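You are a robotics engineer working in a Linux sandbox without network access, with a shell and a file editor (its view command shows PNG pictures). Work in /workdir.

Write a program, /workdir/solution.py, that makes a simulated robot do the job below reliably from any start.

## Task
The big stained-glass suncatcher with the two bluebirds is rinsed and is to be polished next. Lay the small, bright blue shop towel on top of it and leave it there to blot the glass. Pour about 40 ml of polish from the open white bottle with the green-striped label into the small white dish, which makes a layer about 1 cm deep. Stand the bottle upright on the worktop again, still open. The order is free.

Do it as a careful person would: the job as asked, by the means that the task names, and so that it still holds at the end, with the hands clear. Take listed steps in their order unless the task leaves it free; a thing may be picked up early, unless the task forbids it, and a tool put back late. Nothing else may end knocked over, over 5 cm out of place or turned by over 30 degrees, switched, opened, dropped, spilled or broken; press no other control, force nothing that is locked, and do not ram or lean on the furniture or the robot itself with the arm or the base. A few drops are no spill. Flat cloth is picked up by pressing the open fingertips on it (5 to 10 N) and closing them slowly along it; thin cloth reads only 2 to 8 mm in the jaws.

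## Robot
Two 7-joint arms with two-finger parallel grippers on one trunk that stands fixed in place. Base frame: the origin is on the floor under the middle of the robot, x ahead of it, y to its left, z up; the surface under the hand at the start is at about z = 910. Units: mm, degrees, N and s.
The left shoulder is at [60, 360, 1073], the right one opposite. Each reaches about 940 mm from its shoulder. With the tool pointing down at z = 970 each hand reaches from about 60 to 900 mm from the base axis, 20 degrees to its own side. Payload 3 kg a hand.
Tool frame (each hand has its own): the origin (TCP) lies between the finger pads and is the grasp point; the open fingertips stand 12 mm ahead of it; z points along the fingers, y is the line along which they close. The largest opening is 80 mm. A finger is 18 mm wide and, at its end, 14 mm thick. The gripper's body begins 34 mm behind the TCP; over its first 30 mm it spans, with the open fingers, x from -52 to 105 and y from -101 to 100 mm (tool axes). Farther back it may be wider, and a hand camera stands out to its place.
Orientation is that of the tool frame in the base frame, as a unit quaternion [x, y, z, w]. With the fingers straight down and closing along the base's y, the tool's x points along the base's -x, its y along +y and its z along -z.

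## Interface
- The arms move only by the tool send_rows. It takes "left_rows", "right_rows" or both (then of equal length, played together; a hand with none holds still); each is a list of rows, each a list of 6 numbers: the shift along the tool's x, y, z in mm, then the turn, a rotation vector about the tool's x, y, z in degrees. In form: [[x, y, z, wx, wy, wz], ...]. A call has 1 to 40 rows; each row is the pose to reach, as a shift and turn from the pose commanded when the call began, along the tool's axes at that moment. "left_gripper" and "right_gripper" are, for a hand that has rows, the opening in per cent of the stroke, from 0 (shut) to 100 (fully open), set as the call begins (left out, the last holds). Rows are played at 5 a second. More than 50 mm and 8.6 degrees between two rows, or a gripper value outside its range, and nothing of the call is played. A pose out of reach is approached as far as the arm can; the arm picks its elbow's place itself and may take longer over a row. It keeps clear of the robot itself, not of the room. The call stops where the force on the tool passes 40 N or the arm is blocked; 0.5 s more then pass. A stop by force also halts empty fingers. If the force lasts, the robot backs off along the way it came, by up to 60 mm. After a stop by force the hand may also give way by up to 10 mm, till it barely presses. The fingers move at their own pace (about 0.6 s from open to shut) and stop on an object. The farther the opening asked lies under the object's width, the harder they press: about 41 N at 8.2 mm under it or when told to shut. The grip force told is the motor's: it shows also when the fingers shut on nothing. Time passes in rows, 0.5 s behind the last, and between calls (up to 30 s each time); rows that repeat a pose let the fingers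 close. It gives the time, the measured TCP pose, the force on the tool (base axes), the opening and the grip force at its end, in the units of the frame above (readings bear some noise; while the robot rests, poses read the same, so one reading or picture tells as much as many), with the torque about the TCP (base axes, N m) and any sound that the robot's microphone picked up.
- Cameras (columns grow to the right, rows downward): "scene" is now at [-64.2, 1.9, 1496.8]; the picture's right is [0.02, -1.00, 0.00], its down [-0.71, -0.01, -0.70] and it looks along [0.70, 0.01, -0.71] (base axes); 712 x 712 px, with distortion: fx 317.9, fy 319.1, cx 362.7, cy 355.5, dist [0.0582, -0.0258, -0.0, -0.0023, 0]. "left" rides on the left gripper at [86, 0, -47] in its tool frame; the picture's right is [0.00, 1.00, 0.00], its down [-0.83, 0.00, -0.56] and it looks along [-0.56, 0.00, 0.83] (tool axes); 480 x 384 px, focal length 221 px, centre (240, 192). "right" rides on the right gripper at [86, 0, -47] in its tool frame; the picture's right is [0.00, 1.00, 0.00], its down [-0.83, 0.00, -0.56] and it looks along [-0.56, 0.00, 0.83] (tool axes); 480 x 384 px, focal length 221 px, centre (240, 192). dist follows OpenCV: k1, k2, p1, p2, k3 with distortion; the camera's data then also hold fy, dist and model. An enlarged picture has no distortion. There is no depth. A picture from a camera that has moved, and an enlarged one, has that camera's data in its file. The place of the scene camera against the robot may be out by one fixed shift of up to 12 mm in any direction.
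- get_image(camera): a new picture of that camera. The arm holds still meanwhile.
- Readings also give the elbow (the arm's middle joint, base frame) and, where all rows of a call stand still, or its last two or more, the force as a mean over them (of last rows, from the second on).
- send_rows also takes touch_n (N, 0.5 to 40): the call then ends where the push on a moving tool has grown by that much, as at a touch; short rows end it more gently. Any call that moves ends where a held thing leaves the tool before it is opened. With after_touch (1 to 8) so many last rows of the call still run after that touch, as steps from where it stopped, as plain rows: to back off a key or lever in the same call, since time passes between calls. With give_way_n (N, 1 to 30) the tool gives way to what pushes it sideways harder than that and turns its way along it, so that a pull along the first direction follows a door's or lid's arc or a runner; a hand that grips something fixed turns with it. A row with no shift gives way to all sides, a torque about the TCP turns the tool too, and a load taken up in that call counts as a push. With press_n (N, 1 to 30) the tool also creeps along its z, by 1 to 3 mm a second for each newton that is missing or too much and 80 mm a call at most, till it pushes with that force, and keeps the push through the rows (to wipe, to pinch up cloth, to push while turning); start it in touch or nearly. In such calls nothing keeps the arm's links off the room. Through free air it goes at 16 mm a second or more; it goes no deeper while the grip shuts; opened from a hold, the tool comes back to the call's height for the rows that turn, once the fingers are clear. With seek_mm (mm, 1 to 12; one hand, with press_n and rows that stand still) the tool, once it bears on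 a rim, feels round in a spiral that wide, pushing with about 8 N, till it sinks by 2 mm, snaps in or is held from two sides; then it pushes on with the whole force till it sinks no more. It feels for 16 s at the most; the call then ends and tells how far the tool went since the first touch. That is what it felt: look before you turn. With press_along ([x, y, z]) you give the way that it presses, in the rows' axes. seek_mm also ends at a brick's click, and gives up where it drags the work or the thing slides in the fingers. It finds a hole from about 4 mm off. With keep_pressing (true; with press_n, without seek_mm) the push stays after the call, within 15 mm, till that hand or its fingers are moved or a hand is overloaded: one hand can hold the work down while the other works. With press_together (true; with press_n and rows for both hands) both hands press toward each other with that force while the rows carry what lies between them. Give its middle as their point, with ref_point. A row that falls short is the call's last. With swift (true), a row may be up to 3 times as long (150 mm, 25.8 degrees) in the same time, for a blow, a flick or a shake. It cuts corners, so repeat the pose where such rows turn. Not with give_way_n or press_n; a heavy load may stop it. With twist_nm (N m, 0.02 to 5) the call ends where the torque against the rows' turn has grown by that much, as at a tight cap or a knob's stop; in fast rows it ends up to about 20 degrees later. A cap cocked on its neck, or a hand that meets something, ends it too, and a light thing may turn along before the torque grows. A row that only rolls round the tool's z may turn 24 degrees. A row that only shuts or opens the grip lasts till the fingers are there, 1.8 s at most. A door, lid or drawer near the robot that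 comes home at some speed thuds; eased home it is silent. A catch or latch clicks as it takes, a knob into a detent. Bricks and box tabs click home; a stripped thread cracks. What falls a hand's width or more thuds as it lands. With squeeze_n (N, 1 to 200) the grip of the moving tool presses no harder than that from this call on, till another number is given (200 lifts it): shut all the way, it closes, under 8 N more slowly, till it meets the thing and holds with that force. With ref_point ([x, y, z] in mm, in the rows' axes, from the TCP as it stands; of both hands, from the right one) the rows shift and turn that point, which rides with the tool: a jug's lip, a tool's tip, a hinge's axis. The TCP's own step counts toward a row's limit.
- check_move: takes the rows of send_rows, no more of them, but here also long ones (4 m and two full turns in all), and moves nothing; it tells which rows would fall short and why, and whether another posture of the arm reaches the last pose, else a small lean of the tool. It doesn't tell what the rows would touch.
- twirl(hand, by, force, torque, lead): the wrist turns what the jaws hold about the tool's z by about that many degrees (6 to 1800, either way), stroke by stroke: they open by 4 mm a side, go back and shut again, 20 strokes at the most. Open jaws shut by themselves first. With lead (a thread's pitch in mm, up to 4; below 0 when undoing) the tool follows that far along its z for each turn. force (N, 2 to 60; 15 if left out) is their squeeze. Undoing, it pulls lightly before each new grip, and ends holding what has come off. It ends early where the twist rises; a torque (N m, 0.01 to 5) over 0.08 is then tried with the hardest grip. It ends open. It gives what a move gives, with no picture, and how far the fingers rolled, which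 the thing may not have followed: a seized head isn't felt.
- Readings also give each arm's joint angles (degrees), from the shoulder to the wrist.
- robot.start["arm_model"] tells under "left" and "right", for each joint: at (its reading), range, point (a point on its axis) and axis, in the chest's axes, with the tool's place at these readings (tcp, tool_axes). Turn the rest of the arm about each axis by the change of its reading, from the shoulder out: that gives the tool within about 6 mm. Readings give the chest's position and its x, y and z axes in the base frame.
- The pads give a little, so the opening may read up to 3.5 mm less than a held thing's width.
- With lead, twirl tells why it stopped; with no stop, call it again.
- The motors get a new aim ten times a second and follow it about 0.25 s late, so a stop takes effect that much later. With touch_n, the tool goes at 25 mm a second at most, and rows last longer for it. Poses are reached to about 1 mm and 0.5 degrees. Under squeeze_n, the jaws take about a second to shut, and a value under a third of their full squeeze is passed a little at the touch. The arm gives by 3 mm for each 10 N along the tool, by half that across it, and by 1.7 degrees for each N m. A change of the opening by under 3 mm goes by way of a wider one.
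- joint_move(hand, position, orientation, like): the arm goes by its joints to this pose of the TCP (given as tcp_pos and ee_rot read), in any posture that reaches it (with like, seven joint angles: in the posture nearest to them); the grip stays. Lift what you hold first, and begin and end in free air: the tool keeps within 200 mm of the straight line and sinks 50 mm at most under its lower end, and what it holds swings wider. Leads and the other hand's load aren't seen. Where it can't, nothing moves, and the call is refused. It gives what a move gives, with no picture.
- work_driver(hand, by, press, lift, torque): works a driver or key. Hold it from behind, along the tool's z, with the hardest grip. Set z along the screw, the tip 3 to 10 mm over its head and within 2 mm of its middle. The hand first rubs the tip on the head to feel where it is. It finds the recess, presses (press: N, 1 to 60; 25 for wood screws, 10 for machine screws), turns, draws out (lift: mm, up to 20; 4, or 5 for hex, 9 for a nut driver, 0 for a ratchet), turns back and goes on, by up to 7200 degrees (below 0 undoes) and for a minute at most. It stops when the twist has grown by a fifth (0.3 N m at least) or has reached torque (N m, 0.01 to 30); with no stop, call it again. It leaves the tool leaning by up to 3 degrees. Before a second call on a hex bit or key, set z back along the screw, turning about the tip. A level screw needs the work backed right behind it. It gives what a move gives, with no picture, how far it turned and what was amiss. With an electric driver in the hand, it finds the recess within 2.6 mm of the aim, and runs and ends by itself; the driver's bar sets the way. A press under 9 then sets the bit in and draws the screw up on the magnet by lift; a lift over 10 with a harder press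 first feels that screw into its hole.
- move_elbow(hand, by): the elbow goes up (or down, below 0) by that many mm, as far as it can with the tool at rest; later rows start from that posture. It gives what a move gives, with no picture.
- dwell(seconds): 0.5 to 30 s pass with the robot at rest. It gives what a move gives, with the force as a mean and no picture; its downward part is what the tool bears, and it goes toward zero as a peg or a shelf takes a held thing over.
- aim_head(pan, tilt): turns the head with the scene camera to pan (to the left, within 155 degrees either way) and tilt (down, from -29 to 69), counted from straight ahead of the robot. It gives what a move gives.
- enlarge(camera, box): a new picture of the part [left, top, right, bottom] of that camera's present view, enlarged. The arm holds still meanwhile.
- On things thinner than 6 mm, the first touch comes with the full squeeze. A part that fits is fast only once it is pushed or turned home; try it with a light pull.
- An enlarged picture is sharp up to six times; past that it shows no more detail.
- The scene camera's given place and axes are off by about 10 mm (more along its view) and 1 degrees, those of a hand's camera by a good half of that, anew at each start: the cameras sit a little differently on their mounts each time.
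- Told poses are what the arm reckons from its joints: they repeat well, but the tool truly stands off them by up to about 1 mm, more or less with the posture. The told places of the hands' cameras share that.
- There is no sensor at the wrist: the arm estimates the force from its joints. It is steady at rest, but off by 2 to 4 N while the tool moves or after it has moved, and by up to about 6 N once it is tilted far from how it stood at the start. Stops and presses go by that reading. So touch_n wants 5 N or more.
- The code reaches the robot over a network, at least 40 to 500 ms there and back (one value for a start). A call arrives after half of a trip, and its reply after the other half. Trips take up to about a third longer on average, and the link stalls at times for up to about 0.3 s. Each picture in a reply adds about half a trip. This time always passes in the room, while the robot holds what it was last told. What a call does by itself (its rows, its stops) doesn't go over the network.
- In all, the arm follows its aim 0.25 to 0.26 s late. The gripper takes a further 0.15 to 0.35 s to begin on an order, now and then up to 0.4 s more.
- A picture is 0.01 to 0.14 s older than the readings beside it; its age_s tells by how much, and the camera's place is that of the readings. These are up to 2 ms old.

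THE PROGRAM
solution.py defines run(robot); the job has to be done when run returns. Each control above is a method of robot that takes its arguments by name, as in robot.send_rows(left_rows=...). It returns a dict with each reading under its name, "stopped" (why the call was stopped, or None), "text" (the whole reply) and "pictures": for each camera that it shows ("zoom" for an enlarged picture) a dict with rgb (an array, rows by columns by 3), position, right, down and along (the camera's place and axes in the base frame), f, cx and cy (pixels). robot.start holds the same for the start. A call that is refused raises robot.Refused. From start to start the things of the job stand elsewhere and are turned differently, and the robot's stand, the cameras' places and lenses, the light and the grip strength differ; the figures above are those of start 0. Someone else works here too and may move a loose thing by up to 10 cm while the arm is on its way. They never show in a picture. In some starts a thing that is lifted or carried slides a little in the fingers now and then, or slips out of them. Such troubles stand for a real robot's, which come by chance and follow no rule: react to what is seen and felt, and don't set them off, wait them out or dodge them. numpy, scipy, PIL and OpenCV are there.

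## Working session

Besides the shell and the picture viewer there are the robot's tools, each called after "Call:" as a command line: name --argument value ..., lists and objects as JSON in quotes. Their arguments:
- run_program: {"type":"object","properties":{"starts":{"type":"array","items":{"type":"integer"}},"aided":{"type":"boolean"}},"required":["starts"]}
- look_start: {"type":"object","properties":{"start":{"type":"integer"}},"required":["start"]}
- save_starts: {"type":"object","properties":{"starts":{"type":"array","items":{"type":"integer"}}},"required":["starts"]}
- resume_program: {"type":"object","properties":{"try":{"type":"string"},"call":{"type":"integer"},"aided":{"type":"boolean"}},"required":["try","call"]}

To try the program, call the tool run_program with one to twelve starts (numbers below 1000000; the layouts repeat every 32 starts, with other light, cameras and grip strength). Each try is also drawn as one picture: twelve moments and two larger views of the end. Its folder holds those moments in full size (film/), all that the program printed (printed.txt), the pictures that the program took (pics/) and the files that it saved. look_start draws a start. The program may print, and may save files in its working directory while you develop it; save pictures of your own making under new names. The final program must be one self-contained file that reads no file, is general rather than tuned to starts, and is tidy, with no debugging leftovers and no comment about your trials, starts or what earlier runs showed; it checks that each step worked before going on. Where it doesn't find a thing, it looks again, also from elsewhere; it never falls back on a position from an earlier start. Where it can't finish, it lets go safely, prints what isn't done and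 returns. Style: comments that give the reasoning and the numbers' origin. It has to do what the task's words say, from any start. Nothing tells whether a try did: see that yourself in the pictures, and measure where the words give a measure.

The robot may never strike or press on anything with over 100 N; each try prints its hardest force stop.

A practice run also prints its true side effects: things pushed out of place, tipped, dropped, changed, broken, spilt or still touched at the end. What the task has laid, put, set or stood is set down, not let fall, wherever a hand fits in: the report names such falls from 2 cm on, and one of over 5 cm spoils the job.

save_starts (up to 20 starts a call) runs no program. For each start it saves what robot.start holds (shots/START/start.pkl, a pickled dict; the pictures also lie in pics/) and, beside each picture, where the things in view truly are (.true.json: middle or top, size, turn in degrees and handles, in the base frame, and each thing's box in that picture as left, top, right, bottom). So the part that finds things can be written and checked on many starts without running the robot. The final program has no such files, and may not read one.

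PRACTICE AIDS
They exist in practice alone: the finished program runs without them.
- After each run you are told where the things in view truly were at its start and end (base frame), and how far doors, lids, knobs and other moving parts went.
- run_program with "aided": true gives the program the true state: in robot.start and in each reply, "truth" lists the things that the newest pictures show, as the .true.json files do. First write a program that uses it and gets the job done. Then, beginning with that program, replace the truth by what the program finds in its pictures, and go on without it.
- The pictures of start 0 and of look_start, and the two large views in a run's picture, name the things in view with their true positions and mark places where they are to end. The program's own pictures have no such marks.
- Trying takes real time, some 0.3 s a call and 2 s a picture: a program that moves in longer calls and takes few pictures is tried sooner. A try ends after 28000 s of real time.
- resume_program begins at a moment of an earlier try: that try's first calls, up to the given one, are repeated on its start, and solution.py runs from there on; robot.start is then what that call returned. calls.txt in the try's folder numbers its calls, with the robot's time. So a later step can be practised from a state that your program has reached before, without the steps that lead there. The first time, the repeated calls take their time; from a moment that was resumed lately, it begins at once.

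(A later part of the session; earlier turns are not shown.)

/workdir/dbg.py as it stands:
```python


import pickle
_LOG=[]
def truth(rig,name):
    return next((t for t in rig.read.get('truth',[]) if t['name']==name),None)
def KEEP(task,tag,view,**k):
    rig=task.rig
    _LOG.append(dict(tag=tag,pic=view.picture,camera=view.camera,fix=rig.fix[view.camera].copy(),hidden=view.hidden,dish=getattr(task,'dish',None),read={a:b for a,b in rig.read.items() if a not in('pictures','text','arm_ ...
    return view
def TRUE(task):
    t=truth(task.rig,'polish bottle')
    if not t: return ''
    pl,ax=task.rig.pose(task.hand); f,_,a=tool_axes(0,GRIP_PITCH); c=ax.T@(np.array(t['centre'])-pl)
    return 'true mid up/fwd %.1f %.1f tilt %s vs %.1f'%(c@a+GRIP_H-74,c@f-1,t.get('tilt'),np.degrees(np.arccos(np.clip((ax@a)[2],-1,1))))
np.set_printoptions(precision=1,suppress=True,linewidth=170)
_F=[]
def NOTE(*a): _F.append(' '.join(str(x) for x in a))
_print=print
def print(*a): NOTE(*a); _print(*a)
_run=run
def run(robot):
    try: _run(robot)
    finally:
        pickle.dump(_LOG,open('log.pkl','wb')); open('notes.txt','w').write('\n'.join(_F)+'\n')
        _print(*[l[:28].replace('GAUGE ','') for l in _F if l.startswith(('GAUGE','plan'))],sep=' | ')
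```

View /workdir/runs/037_start221/film.png

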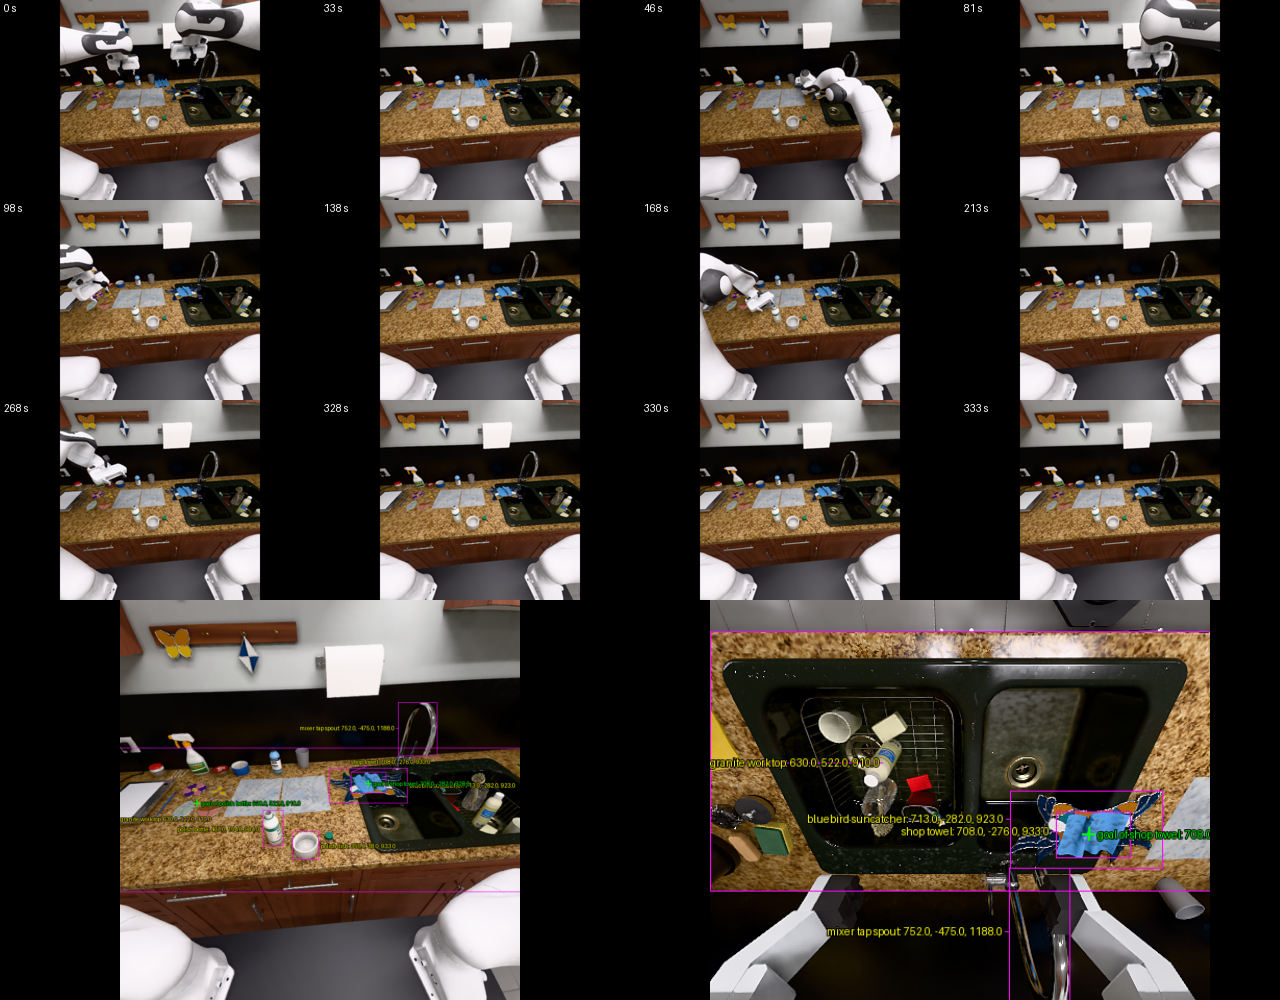

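```bash
cd /workdir && cat build.py && sed -n 1,420p solution.py
```

```text
import glob,re,sys
s=''.join(open(f).read() for f in sorted(glob.glob('/workdir/src/*.py')))
if sys.argv[1]=='debug':
    open('/workdir/solution.py','w').write(s+open('/workdir/dbg.py').read()); sys.exit()
s=re.sub(r'(?m)^ *NOTE\(.*\n','',s)
s=re.sub(r'(?m)^ *KEEP\(.*\n','',s)
while True:
    m=re.search(r'KEEP\(self, "\w+", ',s)
    if not m: break
    d,i=1,m.end()
    while d: d+={'(':1,')':-1}.get(s[i],0); i+=1
    s=s[:m.start()]+s[m.end():i-1]+s[i:]
s=re.sub(r'\n{4,}','\n\n\n',s)
s=re.sub(r'(?<=[^\n])\n\n(# -{20})',r'\n\n\n\1',s)
s=re.sub(r'slide, fit = (neck_slide.*)\n +return slide, fit',r'return \1',s)
assert not re.search('NOTE|KEEP|TRUE|truth',s)
open(sys.argv[2],'w').write(s)
"""Blot the suncatcher with the towel, and pour 40 ml of polish into the dish.

There is no depth, so things are placed by where they stand: on the worktop, or on the suncatcher.
The cameras' mounts are first measured against the speckles of the granite. The towel is found by
its colour, pinched and draped over the glass. The bottle and the dish are found by fitting their
round edges; the bottle is gripped from the side, carried low and tilted in portions, and the depth
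in the dish is read after each. Every thing is sighted again just before it is touched, the grip is
checked on the way, and each task is repeated until a fresh look shows it done.
"""
import cv2
import numpy as np
from scipy.ndimage import gaussian_filter1d
from scipy.optimize import least_squares, minimize
from scipy.spatial.transform import Rotation

# Units are mm, degrees and N; places are in the base frame unless said otherwise.
TOP = 910.0                      # the worktop, from the job's description
UP = np.array([0.0, 0.0, 1.0])
HANDS = ("left", "right")


class Trouble(Exception):
    """A step did not work; the text says which."""


# ---------------------------------------------------------------- geometry

def unit(v):
    return v / np.linalg.norm(v, axis=-1, keepdims=True)


def at_height(xy, z):
    xy = np.asarray(xy, float)[..., :2]
    return np.concatenate([xy, np.broadcast_to(z, xy.shape[:-1])[..., None]], -1)


def heading(azimuth):
    a = np.radians(azimuth)
    return np.stack([np.cos(a), np.sin(a), 0 * a], -1)


def azimuth_of(v):
    return np.degrees(np.arctan2(v[..., 1], v[..., 0]))


def wrap(angle):
    return (angle + 180) % 360 - 180


def tool_axes(azimuth, pitch):
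    """Tool axes (columns): fingers point along the azimuth, pitch degrees below level, and
    close level. The camera rides above them and looks 34 degrees more steeply."""
    azimuth, pitch = np.broadcast_arrays(azimuth, pitch)
    p = np.radians(pitch)[..., None]
    x = heading(azimuth) * np.sin(p) + UP * np.cos(p)
    z = heading(azimuth) * np.cos(p) - UP * np.sin(p)
    return np.stack([x, np.cross(z, x), z], -1)


def turn(rotvec):
    return Rotation.from_rotvec(rotvec, degrees=True).as_matrix()


def turn_between(a, b):
    """Rotation vector from axes a to axes b, in a's axes."""
    return Rotation.from_matrix(a.T @ b).as_rotvec(degrees=True)


def straight(start, end, mm, deg):
    """Poses (place, axes) on the straight way from start to end, in steps of at most mm and deg."""
    w = turn_between(start[1], end[1])
    n = int(np.ceil(max(np.linalg.norm(end[0] - start[0]) / mm, np.linalg.norm(w) / deg, 1)))
    return [(start[0] + (end[0] - start[0]) * k / n, start[1] @ turn(w * k / n))
            for k in range(1, n + 1)]


def circle(radius, n=48):
    return radius * heading(np.arange(n) * 360 / n)


# ---------------------------------------------------------------- cameras

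class View:
    """A picture with its camera. fix is the mount's error: shift and turn in camera axes."""

    def __init__(self, picture, camera, fix=np.zeros(6)):
        self.picture, self.camera = picture, camera
        self.rgb = picture["rgb"].astype(np.float32)
        told = np.column_stack([picture[k] for k in ("right", "down", "along")])
        self.told = np.array(picture["position"], float), Rotation.from_matrix(told).as_matrix()
        self.matrix = np.array([[picture["f"], 0, picture["cx"]],
                                [0, picture.get("fy", picture["f"]), picture["cy"]], [0, 0, 1]])
        self.dist = np.array(picture.get("dist", np.zeros(5)), float)
        self.hidden = None
        self.mount(fix)

    def mount(self, fix):
        place, axes = self.told
        self.place, self.axes = place + axes @ fix[:3], axes @ turn(fix[3:])
        return self

    def hide(self, points):
        """Blank (as NaN) the outline of a thing in the foreground, given by points on it."""
        self.hidden = points
        if points is not None:
            outline = cv2.convexHull(np.round(self.project(points)).astype(np.int32))
            self.rgb[cv2.fillConvexPoly(np.zeros(self.rgb.shape[:2], np.uint8), outline, 1) > 0] = np.nan
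        return self

    def depth(self, points):
        return (points - self.place) @ self.axes[:, 2]

    def project(self, points):
        """Pixels of points; those behind or far beside the camera land outside the picture."""
        d = (points - self.place) @ self.axes
        xy = d[..., :2] / np.maximum(d[..., 2:], 1e-3)
        x, y = np.moveaxis(np.clip(xy, -20, 20), -1, 0)
        if self.dist.any():
            k1, k2, p1, p2, k3 = self.dist
            r2 = np.minimum(x * x + y * y, 2.5)      # the lens model holds only inside the picture
            g = 1 + r2 * (k1 + r2 * (k2 + r2 * k3))
            x, y = (x * g + 2 * p1 * x * y + p2 * (r2 + 2 * x * x),
                    y * g + 2 * p2 * x * y + p1 * (r2 + 2 * y * y))
        return np.stack([x, y], -1) * self.matrix.diagonal()[:2] + self.matrix[:2, 2]

    def on_plane(self, pixels, z):
        """Where the rays of these pixels meet the level plane at z."""
        xy = cv2.undistortPoints(np.array(pixels, float).reshape(-1, 1, 2), self.matrix, self.dist)
        rays = np.c_[xy[:, 0], np.ones(len(xy))] @ self.axes.T
        points = self.place + rays * (z - self.place[2]) / rays[:, 2:]
        return points.reshape(np.shape(pixels)[:-1] + (3,))

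    def shows(self, points, border=0):
        uv = self.project(points)
        return ((uv >= border) & (uv <= np.array(self.rgb.shape[1::-1]) - 1 - border)).all(-1)

    def sample(self, image, points):
        """Values of an image of this view at a 2D array of points; NaN outside the picture."""
        uv = self.project(points).astype(np.float32)
        return cv2.remap(image, uv, None, cv2.INTER_LINEAR, borderValue=(np.nan,) * 3)


def level_grid(middle, half, step, z):
    """Square of points on a level plane: rows run along x, columns along y."""
    steps = np.arange(-half, half + step / 2, step)
    return at_height(np.stack(np.meshgrid(steps, steps, indexing="ij"), -1) + middle[:2], z)


def match_worktop(a, b, middle):
    """Pixel pairs of two views that show the same speckles of the granite near middle."""
    grid = level_grid(middle, 240, 1.0, TOP)
    maps = []
    for view in (a, b):
        grey = view.sample(np.log(view.rgb.mean(2) + 10), grid)
        seen = np.isfinite(grey)
        grey = np.where(seen, grey, 0).astype(np.float32)
        # Speckles are 2 to 8 mm wide; the band pass drops grain, shading and glare.
        maps.append((cv2.GaussianBlur(grey, None, 1.2) - cv2.GaussianBlur(grey, None, 5), seen))
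    (first, seen_a), (second, seen_b) = maps
    half, reach = 20, 45             # reach covers the stated mount errors at this distance
    pairs = []
    for i in range(half + reach, len(grid) - half - reach, 30):
        for j in range(half + reach, len(grid) - half - reach, 30):
            patch = np.s_[i - half:i + half + 1, j - half:j + half + 1]
            if not (seen_a[patch].all() and seen_b[patch].all()):
                continue
            area = second[i - half - reach:i + half + reach + 1, j - half - reach:j + half + reach + 1]
            fit = cv2.matchTemplate(area, first[patch], cv2.TM_CCOEFF_NORMED)
            r, c = np.unravel_index(fit.argmax(), fit.shape)
            if fit[r, c] > 0.6 and 0 < min(r, c) and max(r, c) < 2 * reach:
                shift = [r + peak_offset(fit[r - 1:r + 2, c]), c + peak_offset(fit[r, c - 1:c + 2])]
                pairs.append([grid[i, j], grid[i, j] + np.r_[np.array(shift) - reach, 0]])
    pairs = np.array(pairs).reshape(-1, 2, 3)
    return a.project(pairs[:, 0]), b.project(pairs[:, 1])


def peak_offset(three):
    """Place of a parabola's peak through three values, from the middle one."""
    return 0.5 * (three[0] - three[2]) / min(three[0] - 2 * three[1] + three[2], -1e-9)


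def fit_mounts(hand_views, scene_view, middle):
    """Mount errors (hand camera, scene camera) that make all views agree on the granite."""
    views = hand_views + [scene_view]
    links = [(a, b, *match_worktop(a, b, middle)) for k, a in enumerate(views) for b in views[k + 1:]]
    links = [link for link in links if len(link[2]) >= 6]
    if sum(b is not scene_view for _, b, _, _ in links) < 3:
        raise Trouble("the hand camera's views of the worktop do not match")
    spread = np.repeat([5, 0.6, 12, 1.0], 3)         # the stated sizes of the mount errors

    def misfit(fix):
        for view in views:
            view.mount(fix[6:] if view is scene_view else fix[:6])
        gaps = [(b.project(a.on_plane(pa, TOP)) - pb).ravel() for a, b, pa, pb in links]
        return np.concatenate(gaps + [0.3 * fix / spread])

    # Matches are good to about 0.3 pixels; the robust losses drop the false ones.
    fix = least_squares(misfit, np.zeros(12), loss="soft_l1", f_scale=0.3, x_scale=spread).x
    fix = least_squares(misfit, fix, loss="cauchy", f_scale=0.3, x_scale=spread).x
    if np.median(np.abs(misfit(fix))) > 1.0:
        raise Trouble("the cameras do not agree on the worktop")
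    return fix[:6], fix[6:]


# ---------------------------------------------------------------- the arms

class Arm:
    """Kinematics of one arm, for many postures at once (q has one posture per row)."""

    def __init__(self, start, hand):
        model, chest = start["arm_model"][hand], np.array(start["chest position"])
        self.side = 1 if hand == "left" else -1
        self.zero = np.array(model["at"])
        self.low, self.high = np.array(model["range"]).T
        self.points, self.axes = np.array(model["point"]) + chest, unit(np.array(model["axis"]))
        self.tcp = np.array(model["tcp"]) + chest
        self.tool = Rotation.from_matrix(np.array(model["tool_axes"]).T).as_matrix()
        self.cross = np.array([np.cross(np.eye(3), a) for a in self.axes])
        self.shoulder = self.points[0]

    def forward(self, q):
        """TCP, tool axes, and each joint's point and axis."""
        rot, shift = np.tile(np.eye(3), (len(q), 1, 1)), np.zeros((len(q), 3))
        points, axes = np.empty((2, len(q), 7, 3))
        angles = np.radians(q - self.zero)[:, :, None, None]
        for i, k in enumerate(self.cross):
            points[:, i], axes[:, i] = rot @ self.points[i] + shift, rot @ self.axes[i]
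            rot = rot @ (np.eye(3) + np.sin(angles[:, i]) * k + (1 - np.cos(angles[:, i])) * (k @ k))
            shift = points[:, i] - rot @ self.points[i]
        return rot @ self.tcp + shift, rot @ self.tool, points, axes

    def follow(self, q, place, tool, rounds=4):
        """Postures that reach a pose with the least joint motion from q, which is how the arm
        follows rows, and whether they reach it (to 1.5 mm and 0.3 degrees)."""
        for _ in range(rounds):
            tcp, now, points, axes = self.forward(q)
            error = np.c_[(place - tcp) / 300, Rotation.from_matrix(tool @ now.swapaxes(1, 2)).as_rotvec()]
            jt = np.concatenate([np.cross(axes, tcp[:, None] - points) / 300, axes], 2)
            step = (jt @ np.linalg.solve(jt.swapaxes(1, 2) @ jt + 1e-3 * np.eye(6), error[..., None]))[..., 0]
            step *= np.minimum(1, 0.35 / (np.abs(step).max(1, keepdims=True) + 1e-9))
            q = np.clip(q + np.degrees(step), self.low, self.high)
        return q, np.abs(error).max(1) < 5e-3

    def seed(self, place, azimuth, swivel):
        """Rough elbow-up postures for a tool that points down at place, camera toward azimuth."""
        reach = azimuth_of(place - self.shoulder)
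        roll = (self.side * (azimuth + 180 - reach) - self.low[6]) % 360 + self.low[6]
        q = np.broadcast_arrays(-self.side * reach - swivel, 0, swivel, 120, 0, 60, roll)
        return np.clip(np.column_stack([np.atleast_1d(j) for j in q]), self.low, self.high)

    def posture(self, place, azimuth, pitch):
        """Pose and plain elbow-up posture for a tool that points more or less down."""
        axes = tool_axes(azimuth, pitch)
        return place, axes, self.follow(self.seed(place, azimuth, 0), place, axes, 30)[0]

    def joint_room(self, q):
        return np.minimum(q - self.low, self.high - q).min(1)

    # Balls round the shoulder and column (4), upper arm and elbow (3), forearm and wrist (5) and
    # hand (3). Joint housings bulge by about 130 mm along their axes.
    RADII = np.array([65, 65, 75, 80, 70, 65, 65, 80, 60, 60, 55, 60, 45, 45, 25.0])

    def balls(self, q):
        tcp, tool, points, axes = self.forward(q)
        shoulder, elbow, wrist = points[:, 1], points[:, 3], points[:, 4]
        x, y, z = np.moveaxis(tool, -1, 0)
        return np.stack([
            shoulder + 65 * axes[:, 1], shoulder - 65 * axes[:, 1], shoulder - 120 * UP, shoulder - 240 * UP,
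            (shoulder + points[:, 2]) / 2, elbow + 55 * axes[:, 3], elbow - 55 * axes[:, 3],
            (elbow + wrist) / 2, wrist + 70 * axes[:, 5], wrist - 70 * axes[:, 5], tcp - 237 * z, tcp - 147 * z,
            tcp - 67 * z + 65 * y, tcp - 67 * z - 65 * y, tcp - 47 * z + 86 * x], 1)


def gap_between(balls, radii, others, other_radii):
    """Smallest gap, per posture, between two sets of balls."""
    apart = np.linalg.norm(balls[:, :, None] - others[:, None], axis=-1)
    return (apart - radii[:, None] - other_radii).min((1, 2))


class Rig:
    """The robot, with poses in the base frame and pictures as corrected Views."""

    def __init__(self, robot):
        self.robot, self.read = robot, dict(robot.start)
        self.arms = {hand: Arm(robot.start, hand) for hand in HANDS}
        self.fix = {camera: np.zeros(6) for camera in HANDS + ("scene",)}

    def call(self, name, **arguments):
        try:
            reply = getattr(self.robot, name)(**arguments)
        except self.robot.Refused as why:
            raise Trouble(f"{name} was refused ({why})") from why
        self.read.update(reply)
        return reply

    def pose(self, hand):
        return (np.array(self.read[hand + "_tcp_pos"]),
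                Rotation.from_quat(self.read[hand + "_ee_rot"]).as_matrix())

    def joints(self, hand):
        return np.array([self.read[hand + "_joint angles"]])

    def opening(self, hand):
        return self.read[hand + "_opening"]

    def rows(self, hand, poses):
        place, axes = self.pose(hand)
        return [np.r_[axes.T @ (p - place), turn_between(axes, a)].tolist() for p, a in poses]

    def reachable(self, hand, poses):
        reply = self.call("check_move", **{hand + "_rows": self.rows(hand, poses)})
        return "fall short" not in reply["text"]

    def move(self, hand, *poses, mm=40, deg=7, grip=None, touch=None):
        """Go through the poses in straight lines, at mm and deg per row. With touch (N) the move
        may end early, and tells whether it did; any other stop is a Trouble."""
        way = [self.pose(hand)]
        for pose in poses:
            way += straight(way[-1], pose, mm, deg)
        extra = {} if grip is None else {hand + "_gripper": grip}
        if touch:
            extra["touch_n"] = touch
        for k in range(1, len(way), 40):
            stopped = self.call("send_rows", **{hand + "_rows": self.rows(hand, way[k:k + 40])}, **extra)["stopped"]
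            if stopped and touch:
                return True
            if stopped:
                raise Trouble(f"the {hand} arm was stopped ({stopped})")
        place, axes = self.pose(hand)
        if np.linalg.norm(place - way[-1][0]) > 8 or np.linalg.norm(turn_between(axes, way[-1][1])) > 3:
            raise Trouble(f"the {hand} hand did not reach its pose")
        return False

    def shift(self, hand, by, **how):
        place, axes = self.pose(hand)
        return self.move(hand, (place + by, axes), **how)

    def swing(self, hand, place, axes, posture):
        """Go to a pose by the joints, in the posture given."""
        reply = self.call("joint_move", hand=hand, position=place.tolist(), like=np.ravel(posture).tolist(),
                          orientation=Rotation.from_matrix(axes).as_quat().tolist())
        if reply["stopped"] or np.linalg.norm(self.pose(hand)[0] - place) > 8:
            raise Trouble(f"the {hand} arm did not reach its posture ({reply['stopped']})")

    def grip(self, hand, percent):
        # 1.2 s of rows cover the gripper's delay and stroke.
        self.call("send_rows", **{hand + "_rows": [[0] * 6] * 6, hand + "_gripper": percent})

    def look(self, camera):
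        return View(self.call("get_image", camera=camera)["pictures"][camera], camera, self.fix[camera])

    def close_up(self, view, points):
        """Enlarged picture round the points; the camera must not have moved since the view."""
        uv = view.project(points).reshape(-1, 2)
        size = np.array(view.rgb.shape[1::-1])
        low = np.clip(np.floor(uv.min(0)), 0, size - 40)
        high = np.clip(np.ceil(uv.max(0)), low + 40, size)
        picture = self.call("enlarge", camera=view.camera, box=[int(v) for v in (*low, *high)])["pictures"]["zoom"]
        return View(picture, view.camera, self.fix[view.camera]).hide(view.hidden)


# Where a hand's camera sits and looks, in tool axes, from the robot's description.
CAMERA_AT, CAMERA_ALONG = np.array([86.0, 0.0, -47.0]), np.array([-0.562, 0.0, 0.827])


# ---------------------------------------------------------------- finding things

# The bottle and the dish, as measured in calibrated close-ups.
BOTTLE_R, BOTTLE_H, BODY_H = 26.0, 148.0, 100.0
NECK_R, MOUTH_R = 12.6, 11.2     # outside and inside
RING_R, RING_H = 15.5, 131.3     # the green ring under the neck
DISH_R, DISH_H = 45.0, 46.0
DISH_FLOOR, DISH_INNER_R, DISH_FLUTES = 6.2, 39.3, 36


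def ramp(value, low, high):
    return np.clip((value - low) / (high - low), 0, 1).astype(np.float32)


def colour_maps(view):
    """Per pixel, from 0 to 1: label green, and anything but the brown granite (blue over red is
    about 0.35 on it and 0.9 on white). Ratios, and differences of the logarithm "light", do not
    depend on the exposure. "shade" is the light on pale things only, and so free of speckles."""
    r, g, b = np.moveaxis(cv2.GaussianBlur(view.rgb, None, 0.7) + 6, -1, 0)
    green = ramp((g - r) / (g + r), 0.0, 0.25) * ramp(g / b, 0.85, 1.0)
    pale, light = ramp(b / r, 0.45, 0.75) * ramp(r + g + b, 70, 130), np.log(b)
    return {"green": green, "pale": pale, "light": light, "shade": np.where(pale > 0.5, light, np.float32("nan"))}


def arc(colour, radius, height, first, last, inward, upward=0.0):
    """An edge on a round thing, from angle first to last (0 faces the camera). The colour lies
    on its side toward (inward, upward) and not on the other."""
    return colour, np.array([(radius, height, a, -inward, upward) for a in np.linspace(first, last, 16)])


def flanks(colour, radius, low, high):
    return colour, np.array([(radius, z, a, -1, 0) for z in np.linspace(low, high, 8) for a in (-82, 82)])


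RING_EDGES = [arc("green", RING_R, RING_H, -90, 90, 1), arc("green", NECK_R, RING_H + 1.5, -55, 55, -1)]
MOUTH_EDGES = RING_EDGES + [arc("light", MOUTH_R, BOTTLE_H, 60, 300, -1)]
HELD_EDGES = RING_EDGES + [arc("light", MOUTH_R, BOTTLE_H, 90, 270, -1), arc("light", MOUTH_R, BOTTLE_H, -90, 90, -1),
                           arc("light", NECK_R + 0.3, BOTTLE_H, 60, 300, 1)]
BODY_EDGES = [flanks("pale", BOTTLE_R, 5, 100), arc("pale", BOTTLE_R - 0.5, 2, -70, 70, 1),
              arc("green", BOTTLE_R, 95, -65, 65, 0, -1), arc("green", BOTTLE_R, 81, -65, 65, 0, 1)]
BOTTLE_EDGES = MOUTH_EDGES + BODY_EDGES
# Glare can make the granite as white as the dish; the inner edge of its rim shows regardless.
RIM_EDGES = [arc("shade", 41.0, 44.5, first, first + 70, -1) for first in (50, 145, 240)]
DISH_EDGES = (RIM_EDGES + [arc("light", DISH_R, DISH_H - 1, first, first + 70, 1) for first in (70, 145, 220)]
              + [arc("pale", DISH_R, DISH_H - 1, 70, 290, 1), arc("pale", 41.5, 1, -70, 70, 1)])
BELOW_EDGES = [edge for first in (0, 180) for edge in (arc("pale", DISH_R, DISH_H - 1, first, first + 170, 1),
                                                       arc("shade", 41.0, 44.5, first, first + 170, -1))]


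def edge_scores(view, maps, edges, feet, axis, reach):
    """How well a round thing standing on each of the feet explains the picture: the mean colour
    step over its edges, taken reach mm to either side. No point counts for more than 1, so a
    few strong edges cannot outvote the rest; points that are out of sight count as 0."""
    axis = np.broadcast_to(axis, feet.shape)[:, None]
    toward = view.place - feet[:, None]
```

```bash
cd /workdir && sed -n 420,850p solution.py
```

```text
    toward = view.place - feet[:, None]
    toward = unit(toward - axis * (toward * axis).sum(-1, keepdims=True))
    across = np.cross(axis, toward)
    total = 0
    for colour, table in edges:
        radius, height, angle, outward, upward = table.T[:, :, None]
        out = toward * np.cos(np.radians(angle)) + across * np.sin(np.radians(angle))
        points, step = feet[:, None] + radius * out + height * axis, reach * (outward * out + upward * axis)
        contrast = view.sample(maps[colour], points + step) - view.sample(maps[colour], points - step)
        total = total + np.tanh(2 * np.nan_to_num(contrast)).mean(1)
    return total / len(edges)


def standing_places(view, edges, middle, half):
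    """The likeliest places (best first, with their scores) of a round thing on the worktop."""
    maps = colour_maps(view)
    grid = level_grid(middle, half, 5.0, TOP)
    scores = np.array([edge_scores(view, maps, edges, row, UP, 5.0) for row in grid], np.float32)
    peaks = scores == cv2.dilate(scores, np.ones((13, 13), np.uint8))
    order = np.argsort(-scores[peaks])[:4]
    return list(zip(grid[peaks][order], scores[peaks][order]))


def settle(view, edges, place, half):
    """Place, within about half of the one given, where the edges fit best, and that fit."""
    maps = colour_maps(view)
    pixel = view.depth(place + 60 * UP) / view.matrix[0, 0]
    fits = []
    for span, step, reach in ((half, 2.0, 3.0), (3.0, 0.5, 1.5), (1.0, 0.2, 0.5)):
        feet = level_grid(place, span, step, TOP).reshape(-1, 3)
        scores = edge_scores(view, maps, edges, feet, UP, max(reach, 1.2 * pixel))
        place = feet[scores.argmax()]
        fits.append(scores.max())
    return place, fits[1]


def neck_slide(view, place, axes):
    """How far the held bottle has slid (the arguments of Hold) when the tool has this pose, and
    how well that fits. It may also sit a little to one side, between the pads."""
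    maps = colour_maps(view)

    def fit(hold, offsets, reach):
        feet = place + (hold.foot + offsets @ [hold.axis, hold.front, [0, 1, 0]]) @ axes.T
        return edge_scores(view, maps, HELD_EDGES, feet, axes @ hold.axis, reach)

    def refine(lean, offset):
        up, forward, side = turn([0, 0, lean]) @ offset          # from the leaning bottle's axes
        x = np.array([up, forward, lean, side])
        for reach in (1.0, 0.6, 0.3):
            simplex = x + np.eye(5, 4) * [reach, reach, 5 * reach, reach]
            best = minimize(lambda x: -fit(Hold(*x[:3]), np.array([[0, 0, x[3]]]), reach)[0], x,
                            method="Nelder-Mead", options={"initial_simplex": simplex, "xatol": 0.02})
            x = best.x
        return x[:3], -best.fun

    offsets, leans = np.mgrid[-36:6:1.5, -18:18:1.0, -2:3:1.0].reshape(3, -1).T, np.arange(-15, 16, 3.0)
    scores = np.array([fit(Hold(lean=lean), offsets, 0.8) for lean in leans])
    # The mouth's inner and outer edges can be mixed up, so the three likeliest leans are refined.
    return max((refine(leans[k], offsets[scores[k].argmax()]) for k in np.argsort(-scores.max(1))[:3]),
               key=lambda result: result[1])


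def ring_pixels(view):
    """Which pixels show green on the held bottle, the part that the view hides."""
    return np.isnan(view.rgb[..., 0]) & (colour_maps(View(view.picture, view.camera))["green"] > 0.5)


def polish_depth(view, dish):
    """Depth of the layer in the dish, read on its far wall, unrolled in steps of 0.1 mm. The polish
    is lighter than the fluted wall and meets it in a zigzag, 2 mm from tip to tip."""
    depths, angles = np.arange(-5, 26, 0.1), np.arange(-70, 70.1, 0.5)
    wall = dish + DISH_INNER_R * heading(azimuth_of(dish - view.place) + angles)
    strip = view.sample(colour_maps(view)["light"], wall + (DISH_FLOOR + depths[:, None, None]) * UP)
    seen = np.isfinite(strip).all(0)
    if seen.sum() < 80:                              # four flutes
        raise Trouble("the dish's far wall is hidden")
    strip, flutes = strip[:, seen], np.exp(1j * DISH_FLUTES * np.radians(angles[seen]))

    def wave(values):
        return (values - gaussian_filter1d(values, 10, axis=1)) @ flutes

    # At the zigzag the light both steps and waves with the flutes; shadows and glints do only one.
    step = -gaussian_filter1d(strip, 8, axis=0, order=1).mean(1)
    rough = depths[np.argmax(step * np.abs(gaussian_filter1d(wave(strip), 4)))]
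    # A shadow on the polish draws that up to 2 mm too low. The true middle is where the wave of
    # the edge flips from the lower tips to the upper ones; tanh makes dim edges count like bright.
    edge = np.tanh(120 * gaussian_filter1d(strip, 3, axis=0, order=1))
    flip = gaussian_filter1d(np.abs(gaussian_filter1d(wave(edge), 5, order=1)), 5)
    return depths[np.argmax(flip * (np.abs(depths - rough - 1) < 1.6))]


def from_above(view, middle, half, z, step=2.0):
    """The view redrawn as a map of the level plane at z: its points, and red, green and blue."""
    grid = level_grid(middle, half, step, z)
    rgb = np.nan_to_num(view.sample(cv2.GaussianBlur(view.rgb, None, 0.6), grid))
    return grid, np.moveaxis(rgb + 4, -1, 0)


def blobs(mask, grid):
    """Points of each connected patch of the mask, largest first."""
    count, labels = cv2.connectedComponents(mask.astype(np.uint8), connectivity=4)
    return sorted((grid[labels == k] for k in range(1, count)), key=len, reverse=True)


class Towel:
    """Outline of the towel as seen from above."""

    def __init__(self, points, step):
        self.points, self.area = points, len(points) * step ** 2
        self.middle = points.mean(0)


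def find_towel(view, middle, half, z):
    """The largest patch of bright sky blue, if it has a towel's size. The wings of the birds and
    the towel's mirror image in the wall are under half as bright, the blue bowl has less green."""
    grid, (r, g, b) = from_above(view, middle, half, z)
    blue = (b > 1.6 * r) & (b > 1.1 * g) & (g > 0.42 * b) & (g > 1.25 * r)
    if blue.sum() < 500:
        return None
    mask = (blue & (b > 0.5 * np.percentile(b[blue], 90))).astype(np.uint8)
    mask = cv2.morphologyEx(mask, cv2.MORPH_CLOSE, np.ones((3, 3), np.uint8))
    mask = cv2.morphologyEx(mask, cv2.MORPH_OPEN, np.ones((7, 7), np.uint8))
    patches, _ = cv2.findContours(mask, cv2.RETR_EXTERNAL, cv2.CHAIN_APPROX_SIMPLE)
    if not patches:
        return None
    # The hand's shadow cuts a notch into the patch, so within its hull dark blue counts too.
    hull = cv2.fillConvexPoly(np.zeros_like(mask), cv2.convexHull(max(patches, key=cv2.contourArea)), 1)
    towel = Towel(grid[(hull & (mask | blue)) > 0], 2.0)
    return towel if 6000 < towel.area < 45000 else None


def find_heart(view, middle, half, z, birds=2):
    """The red heart between the bluebirds' beaks, which is the suncatcher's middle: a small red
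    patch with dark blue glass on opposite sides of it, or on one side if one bird may be hidden."""
    grid, (r, g, b) = from_above(view, middle, half, z)
    navy = grid[(b > 1.4 * r) & (b > 1.15 * g) & (b > 16)]
    best, best_score = None, 800.0
    for patch in blobs((r > 2.4 * g) & (r > 1.8 * b) & (b > 0.8 * g) & (r > 40), grid):
        if not 100 < 4 * len(patch) < 1200:          # it measures about 28 by 28 mm
            continue
        offsets = navy - patch.mean(0)
        offsets = offsets[np.abs(np.linalg.norm(offsets, axis=1) - 135) < 65]
        areas = 4.0 * (offsets @ circle(1, 12).T > 70).sum(0)
        score = (np.minimum(areas, np.roll(areas, 6)) if birds == 2 else areas).max()
        if score > best_score:
            best, best_score = patch.mean(0), score
    return best


def outline(foot, radius, height):
    """Points round an upright cylinder, for framing a close-up."""
    return np.concatenate([foot + circle(radius, 12), foot + circle(radius, 12) + height * UP])


# ---------------------------------------------------------------- planning the pour

GRIP_H = 83.0        # above the foot: on the straight body, with the camera clear of the mouth
GRIP_PITCH = 15.0    # steeper, the bottle's shoulder would meet the gripper's body
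CARRY_H = 24.0       # under the foot while carrying: low, yet over the 16 mm cap
STAND_OFF = 92.0     # from the dish's middle to the upright bottle: both radii and 20 mm
# Stations (back, up) of the hand on its way to the bottle; at the first it clears the bottle
# even when it swings.
STATIONS = ((90, 240), (90, 130), (90, 10), (45, 10), (0, 0))
LOOK_TILT = 30.0     # at this tilt the camera sees over the mouth into the dish
MOST_TILT = 92.0     # a little past level; the bottle's belly then keeps only about 40 ml


class Hold:
    """How the bottle sits in the hand, in tool axes. The pads leave it three ways to slide: its
    ring goes up and forward, and it leans forward about the ring."""

    def __init__(self, up=0.0, forward=0.0, lean=0.0):
        front, _, axis = tool_axes(0, GRIP_PITCH)
        ring = (1 + forward) * front + (RING_H - GRIP_H + up) * axis
        self.up = up
        self.pitch = GRIP_PITCH - lean               # of the tool, when the bottle is upright
        self.front, _, self.axis = tool_axes(0, self.pitch)
        self.foot = ring - RING_H * self.axis
        self.lip = self.foot + BOTTLE_H * self.axis + NECK_R * self.front

    def is_firm(self):
        """Whether the 18 mm pads still lie on the straight body, near its middle line; beside it
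        the bottle goes on creeping."""
        height, ahead = -self.foot @ self.axis, self.foot @ self.front
        return height < BODY_H - 9 and abs(ahead - 1) < 3.5 and abs(self.pitch - GRIP_PITCH) < 3

    def outline(self):
        """Points round the upper part of the bottle, 1 mm outside it."""
        round_it = circle(1, 24) @ [self.front, [0, 1, 0], self.axis]
        return np.concatenate([self.foot + (radius + 1) * round_it + height * self.axis for radius, height in
                               ((NECK_R, BOTTLE_H), (RING_R, RING_H), (BOTTLE_R, BODY_H), (BOTTLE_R, 0))])

    def tilt(self, axes):
        """Of the bottle, when the tool has these axes."""
        return np.degrees(np.arccos(UP @ axes @ self.axis))

    def upright(self, foot, azimuth):
        """Tool pose that holds the bottle upright with its foot there."""
        axes = tool_axes(azimuth, self.pitch)
        return foot - axes @ self.foot, axes

    def tilted(self, dish, azimuth, tilt):
        """Tool pose that holds the bottle tilted toward the dish. The lip first draws back to let
        the camera see, then comes in to 7 mm short of the middle, as a slow stream falls nearly
        straight. It sinks as far as the foot's edge allows, and at most to where the bottle's
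        belly is 12 mm over the rim."""
        axes, a = tool_axes(azimuth, self.pitch + tilt), np.radians(tilt)
        height = max(CARRY_H + BOTTLE_H * np.cos(a) + (BOTTLE_R - NECK_R) * np.sin(a), DISH_H + 32)
        short = np.interp(tilt, [0, LOOK_TILT, 60], [STAND_OFF - NECK_R, 100, 7])
        return at_height(dish, TOP + height) - short * heading(azimuth) - axes @ self.lip, axes

    def carried(self, bottle, dish, grasp, pour, share):
        """Tool pose at a share of the way from the bottle's place to beside the dish: straight up
        to the circle of STAND_OFF round the dish, then along it."""
        away = (bottle - dish) * [1, 1, 0]
        round_by = wrap(pour + 180 - azimuth_of(away))
        free = np.degrees(np.arccos(min(STAND_OFF / np.linalg.norm(away), 1)))
        first = np.clip(round_by, -free, free)
        join = STAND_OFF * heading(azimuth_of(away) + first)
        line = np.linalg.norm(join - away, axis=-1) + 1e-6
        gone = share * (line + STAND_OFF * np.radians(np.abs(round_by - first)))
        along = np.sign(round_by) * np.degrees(np.maximum(gone - line, 0) / STAND_OFF)
        place = (STAND_OFF * heading(azimuth_of(away) + first + along)
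                 + (away - join) * np.maximum(1 - gone / line, 0)[..., None])
        return self.upright(at_height(dish + place, TOP + CARRY_H), grasp + share * (pour - grasp))

    def clears(self, poses, dish):
        """Whether the bottle and the hand keep 8 mm from the dish on this way, or draw away to that."""
        places, axes = map(np.array, zip(*poses))
        at_rim = places + axes @ (self.foot + (DISH_H - CARRY_H) * self.axis) - dish
        gaps = np.minimum(np.linalg.norm(at_rim[:, :2], axis=1) - DISH_R - BOTTLE_R, dish_gap(places, axes, dish))
        return gaps.min() > min(gaps[0] - 1, 8) and gaps[-1] > 8

    def station(self, bottle, azimuth, back, up):
        return self.upright(at_height(bottle, TOP + up) - back * heading(azimuth), azimuth)

    def whole_way(self, bottle, dish, grasp, pour):
        """Tool poses from the first station to the steepest tilt that a pour may need."""
        stations = sorted(STATIONS + ((90, 185), (90, 70)), reverse=True)
        return ([self.station(bottle, grasp, *s) for s in stations]
                + [self.carried(bottle, dish, grasp, pour, s) for s in np.linspace(0, 1, 13)]
                + [self.tilted(dish, pour, t) for t in (*range(10, 90, 10), MOST_TILT)])


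def parked(arm):
    """Pose and posture out of the way: high, to the side, and short of the tap."""
    return arm.posture(np.array([380.0, arm.side * 620.0, 1330.0]), 180, 90)


def room_gap(balls, radii):
    """Gap to the worktop, to the row of things along the back wall (they begin 780 mm out) and
    to the tap's side of the sink (from 560 mm out, over 340 mm to the right)."""
    x, y, z = np.moveaxis(balls, -1, 0)
    return (np.minimum.reduce([np.maximum(z - TOP, 220 - x), 780 - x, np.maximum(560 - x, y + 340)]) - radii).min(1)


def dish_gap(place, axes, dish):
    """Gap from the dish to the gripper's body, a ball of 52 mm that reaches below the rim when the
    bottle stands. It may have to be stood down anywhere, so the hand is taken as lowered."""
    body = place - 47 * axes[..., 2] - dish
    beside = np.linalg.norm(body[..., :2], axis=-1) - DISH_R
    above = np.maximum(body[..., 2] - CARRY_H, GRIP_H + 12) - DISH_H
    return np.hypot(np.maximum(beside, 0), above) - 52


def plan_pours(arms, hand, bottle, dish):
    """Ways (score, hand, grasp azimuth, pour azimuth, first posture) to do the pour with this
    hand, best first. Each is followed backward from the pour, where the tool points down and a
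    posture is easy to guess. The score is the smallest margin on the way, 1 being ample."""
    arm, other = arms[hand], arms[HANDS[hand == "left"]]
    pour, swing, swivel = (g.ravel() for g in np.meshgrid(
        np.arange(-180, 180, 15.0), np.arange(-90, 91, 18.0), np.arange(-60, 61, 20.0)))
    grasp = pour + swing
    way = Hold().whole_way(bottle, dish, grasp, pour)[::-1]
    q, reached = arm.follow(arm.seed(dish, pour, swivel), *way[0], 25)
    other_balls, radii = other.balls(parked(other)[2]), Arm.RADII
    dish_ball = at_height(dish, TOP + 10)[None, None]
    score = np.where(reached, 1.2, -9.0)
    for place, axes in way:
        live = np.flatnonzero(score > -0.5)
        if not len(live):
            return []
        new, reached = arm.follow(q[live], place[live], axes[live])
        balls = arm.balls(new)
        score[live] = np.minimum.reduce([
            score[live], np.where(reached, 9, -9), arm.joint_room(new) / 25,
            2 - np.abs(new - q[live]).max(1) / 20,                       # no whip near a singular posture
            (balls[:, 5:7, 2].mean(1) - arm.shoulder[2]) / 120,          # elbow up
            room_gap(balls[:, 5:12], radii[5:12]) / 50,
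            gap_between(balls[:, 7:], radii[7:], balls[:, :5], radii[:5]) / 70,
            gap_between(balls[:, 5:], radii[5:], other_balls, radii) / 70,
            dish_gap(place[live], axes[live], dish) / 8,
            0.6 + gap_between(balls[:, 8:14], radii[8:14], dish_ball, np.array([DISH_R])) / 30])
        q[live] = new
    # Among equals: little turning, and the bottle not carried out over the worktop's front edge.
    nearest = np.min([(place + axes @ Hold().foot)[:, 0] for place, axes in way[10:23]], 0)
    score -= np.abs(swing) / 600 + np.maximum(min(bottle[0], dish[0], 330) - nearest, 0) / 300
    return [(score[k], hand, grasp[k], pour[k], q[k]) for k in np.argsort(-score)[:40] if score[k] > -0.5]


# ---------------------------------------------------------------- the job

class Bench:
    """What both tasks share: parking, camera checks and looking round."""

    def __init__(self, robot):
        self.rig = Rig(robot)
        self.checked = set()         # cameras whose mount has been measured
        self.home = set(HANDS)       # hands pointing down as at first, from where rows lead anywhere

    def go_home(self, hand):
        """High, back from the wall, and pointing down with the camera toward the robot."""
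        rig, arm = self.rig, self.rig.arms[hand]
        if hand in self.home:
            place, axes = rig.pose(hand)
            rig.move(hand, (np.array([min(place[0], 430), place[1], max(place[2], 1260)]), axes))
        elif rig.opening(hand) < 70:
            raise Trouble(f"the {hand} hand has not let go")
        else:
            rig.swing(hand, *arm.posture(np.array([400.0, arm.side * 170.0, 1280.0]), 180, 90))
            self.home.add(hand)

    def park(self, *hands):
        for hand in hands:
            place, axes, _ = parked(self.rig.arms[hand])
            if np.linalg.norm(self.rig.pose(hand)[0] - place) > 10:
                self.go_home(hand)
                self.rig.move(hand, (place, axes), grip=100)

    def aim(self, hand, target, azimuth, pitch, height):
        """Point the hand's camera at the target from that height over the worktop."""
        axes = tool_axes(azimuth, pitch)
        along = axes @ CAMERA_ALONG
        self.rig.move(hand, (target + along * (TOP + height - target[2]) / along[2] - axes @ CAMERA_AT, axes))
        return self.rig.look(hand)

    def take_up(self, hand):
        """Make this the working hand: the other one parked, this one's camera measured, and with
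        the first the scene camera. A mount may be out by 10 mm, more than the grips allow."""
        rig, side = self.rig, self.rig.arms[hand].side
        self.park(HANDS[hand == "left"])
        if hand not in self.checked:
            self.park(hand)
            middle = np.array([450.0, 190.0 + side * 110, TOP])
            scene = rig.close_up(rig.look("scene"), level_grid(middle, 240, 240, TOP))
            # Turns show the mount's shift across the view, heights the shift along it, steps its roll.
            shots = ((0, -40, 0, 60, 400), (0, 60, 70, 72, 300), (0, -60, -70, 72, 300), (90, 0, 0, 88, 265))
            views = [self.aim(hand, middle + [dx, side * dy, 0], 180 + side * turned, pitch, height)
                     for dx, dy, turned, pitch, height in shots]
            rig.fix[hand], scene_fix = fit_mounts(views, scene, middle)
            if "scene" not in self.checked:
                rig.fix["scene"] = scene_fix
            self.checked.update((hand, "scene"))
        self.go_home(hand)

    def search(self, name, finder, spots):
        """Ask the finder in the scene camera's view, then in the hands' views of the spots."""
        if "scene" not in self.checked:
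            self.take_up("right")
        self.park(*HANDS)
        found = finder(self.rig.look("scene"))
        for x, y in spots:
            if found is None:
                hand = HANDS[y < 100]
                self.take_up(hand)
                found = finder(self.aim(hand, np.array([x, y, TOP]), 180, 60 if x < 600 else 95, 380))
        if found is None:
            raise Trouble(f"the {name} was not found")
        return found


class Blotting:
    """Pinch the towel near its front edge and drape it over the suncatcher, with the right hand,
    which is on the sink's side."""

    NAME = "laying the towel on the suncatcher"
    HAND = "right"
    GLASS = TOP + 15.0               # the suncatcher's top
    READY = np.array([500.0, -170.0, 1230.0])

    def __init__(self, bench):
        self.bench, self.rig = bench, bench.rig
        self.heart = self.towel = None
        self.axes = None             # of the tool, while the hand is out at this task

    def go(self, place, **how):
        return self.rig.move(self.HAND, (place, self.axes), **how)

    def is_done(self):
        """Look for both things. Does the towel, of 140 by 160 mm, lie at least 40 % open, with
        the heart inside its edges?"""
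        bench, middle = self.bench, np.array([700.0, -100.0, TOP])
        spots = ((700, -200), (800, 50), (500, -100))
        self.towel = bench.search("towel", lambda view: find_towel(view, middle, 400, self.GLASS), spots)
        if self.heart is None:
            self.heart = bench.search("suncatcher", lambda view: find_heart(view, middle, 400, self.GLASS), spots)
        else:
            bench.park(*HANDS)
            self.sight_heart(self.rig.look("scene"))
        return self.towel.area > 9000 and np.linalg.norm(self.towel.middle - self.heart) < 55

    def reach_out(self):
        """Leaning forward keeps the wrist off the back wall and adds reach. Where less will do, the
        wrist stays bent, and so free to turn, over the nearer suncatcher."""
        arm = self.rig.arms[self.HAND]
        # The wrist is 225 mm behind the TCP, and the arm is stretched with it 720 mm from the
        # shoulder. Flatter than 52 degrees, the gripper's body comes within 10 mm of the worktop.
        pitches = np.arange(52, 69, 2.0)
        wrists = self.pinch_point() - 225 * tool_axes(0, pitches)[..., 2]
        pitch = max(pitches[np.linalg.norm(wrists - arm.shoulder, axis=1) < 695], default=pitches[0])
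        self.bench.take_up(self.HAND)
        self.bench.home.discard(self.HAND)
        self.rig.swing(self.HAND, *arm.posture(self.READY, 0, pitch))
        self.axes = tool_axes(0, pitch)

    def sight_heart(self, view):
        """Take the heart's place from this view; False if the towel hides it."""
        heart = find_heart(view, self.heart, 230, self.GLASS, birds=1)
        if heart is not None:
            self.heart = heart
        return heart is not None

    def sight_towel(self):
        self.towel = find_towel(self.rig.look(self.HAND), self.towel.middle, 300, TOP + 12)
        if self.towel is None:
            raise Trouble("the towel is not where it was")

    def pinch_point(self):
        """20 mm inside the front edge and 20 mm right of the middle, away from the cup beside it;
        but not on the suncatcher's right half, which hangs over the sink and might tip."""
        points, y = self.towel.points, self.towel.middle[1] - 20
```

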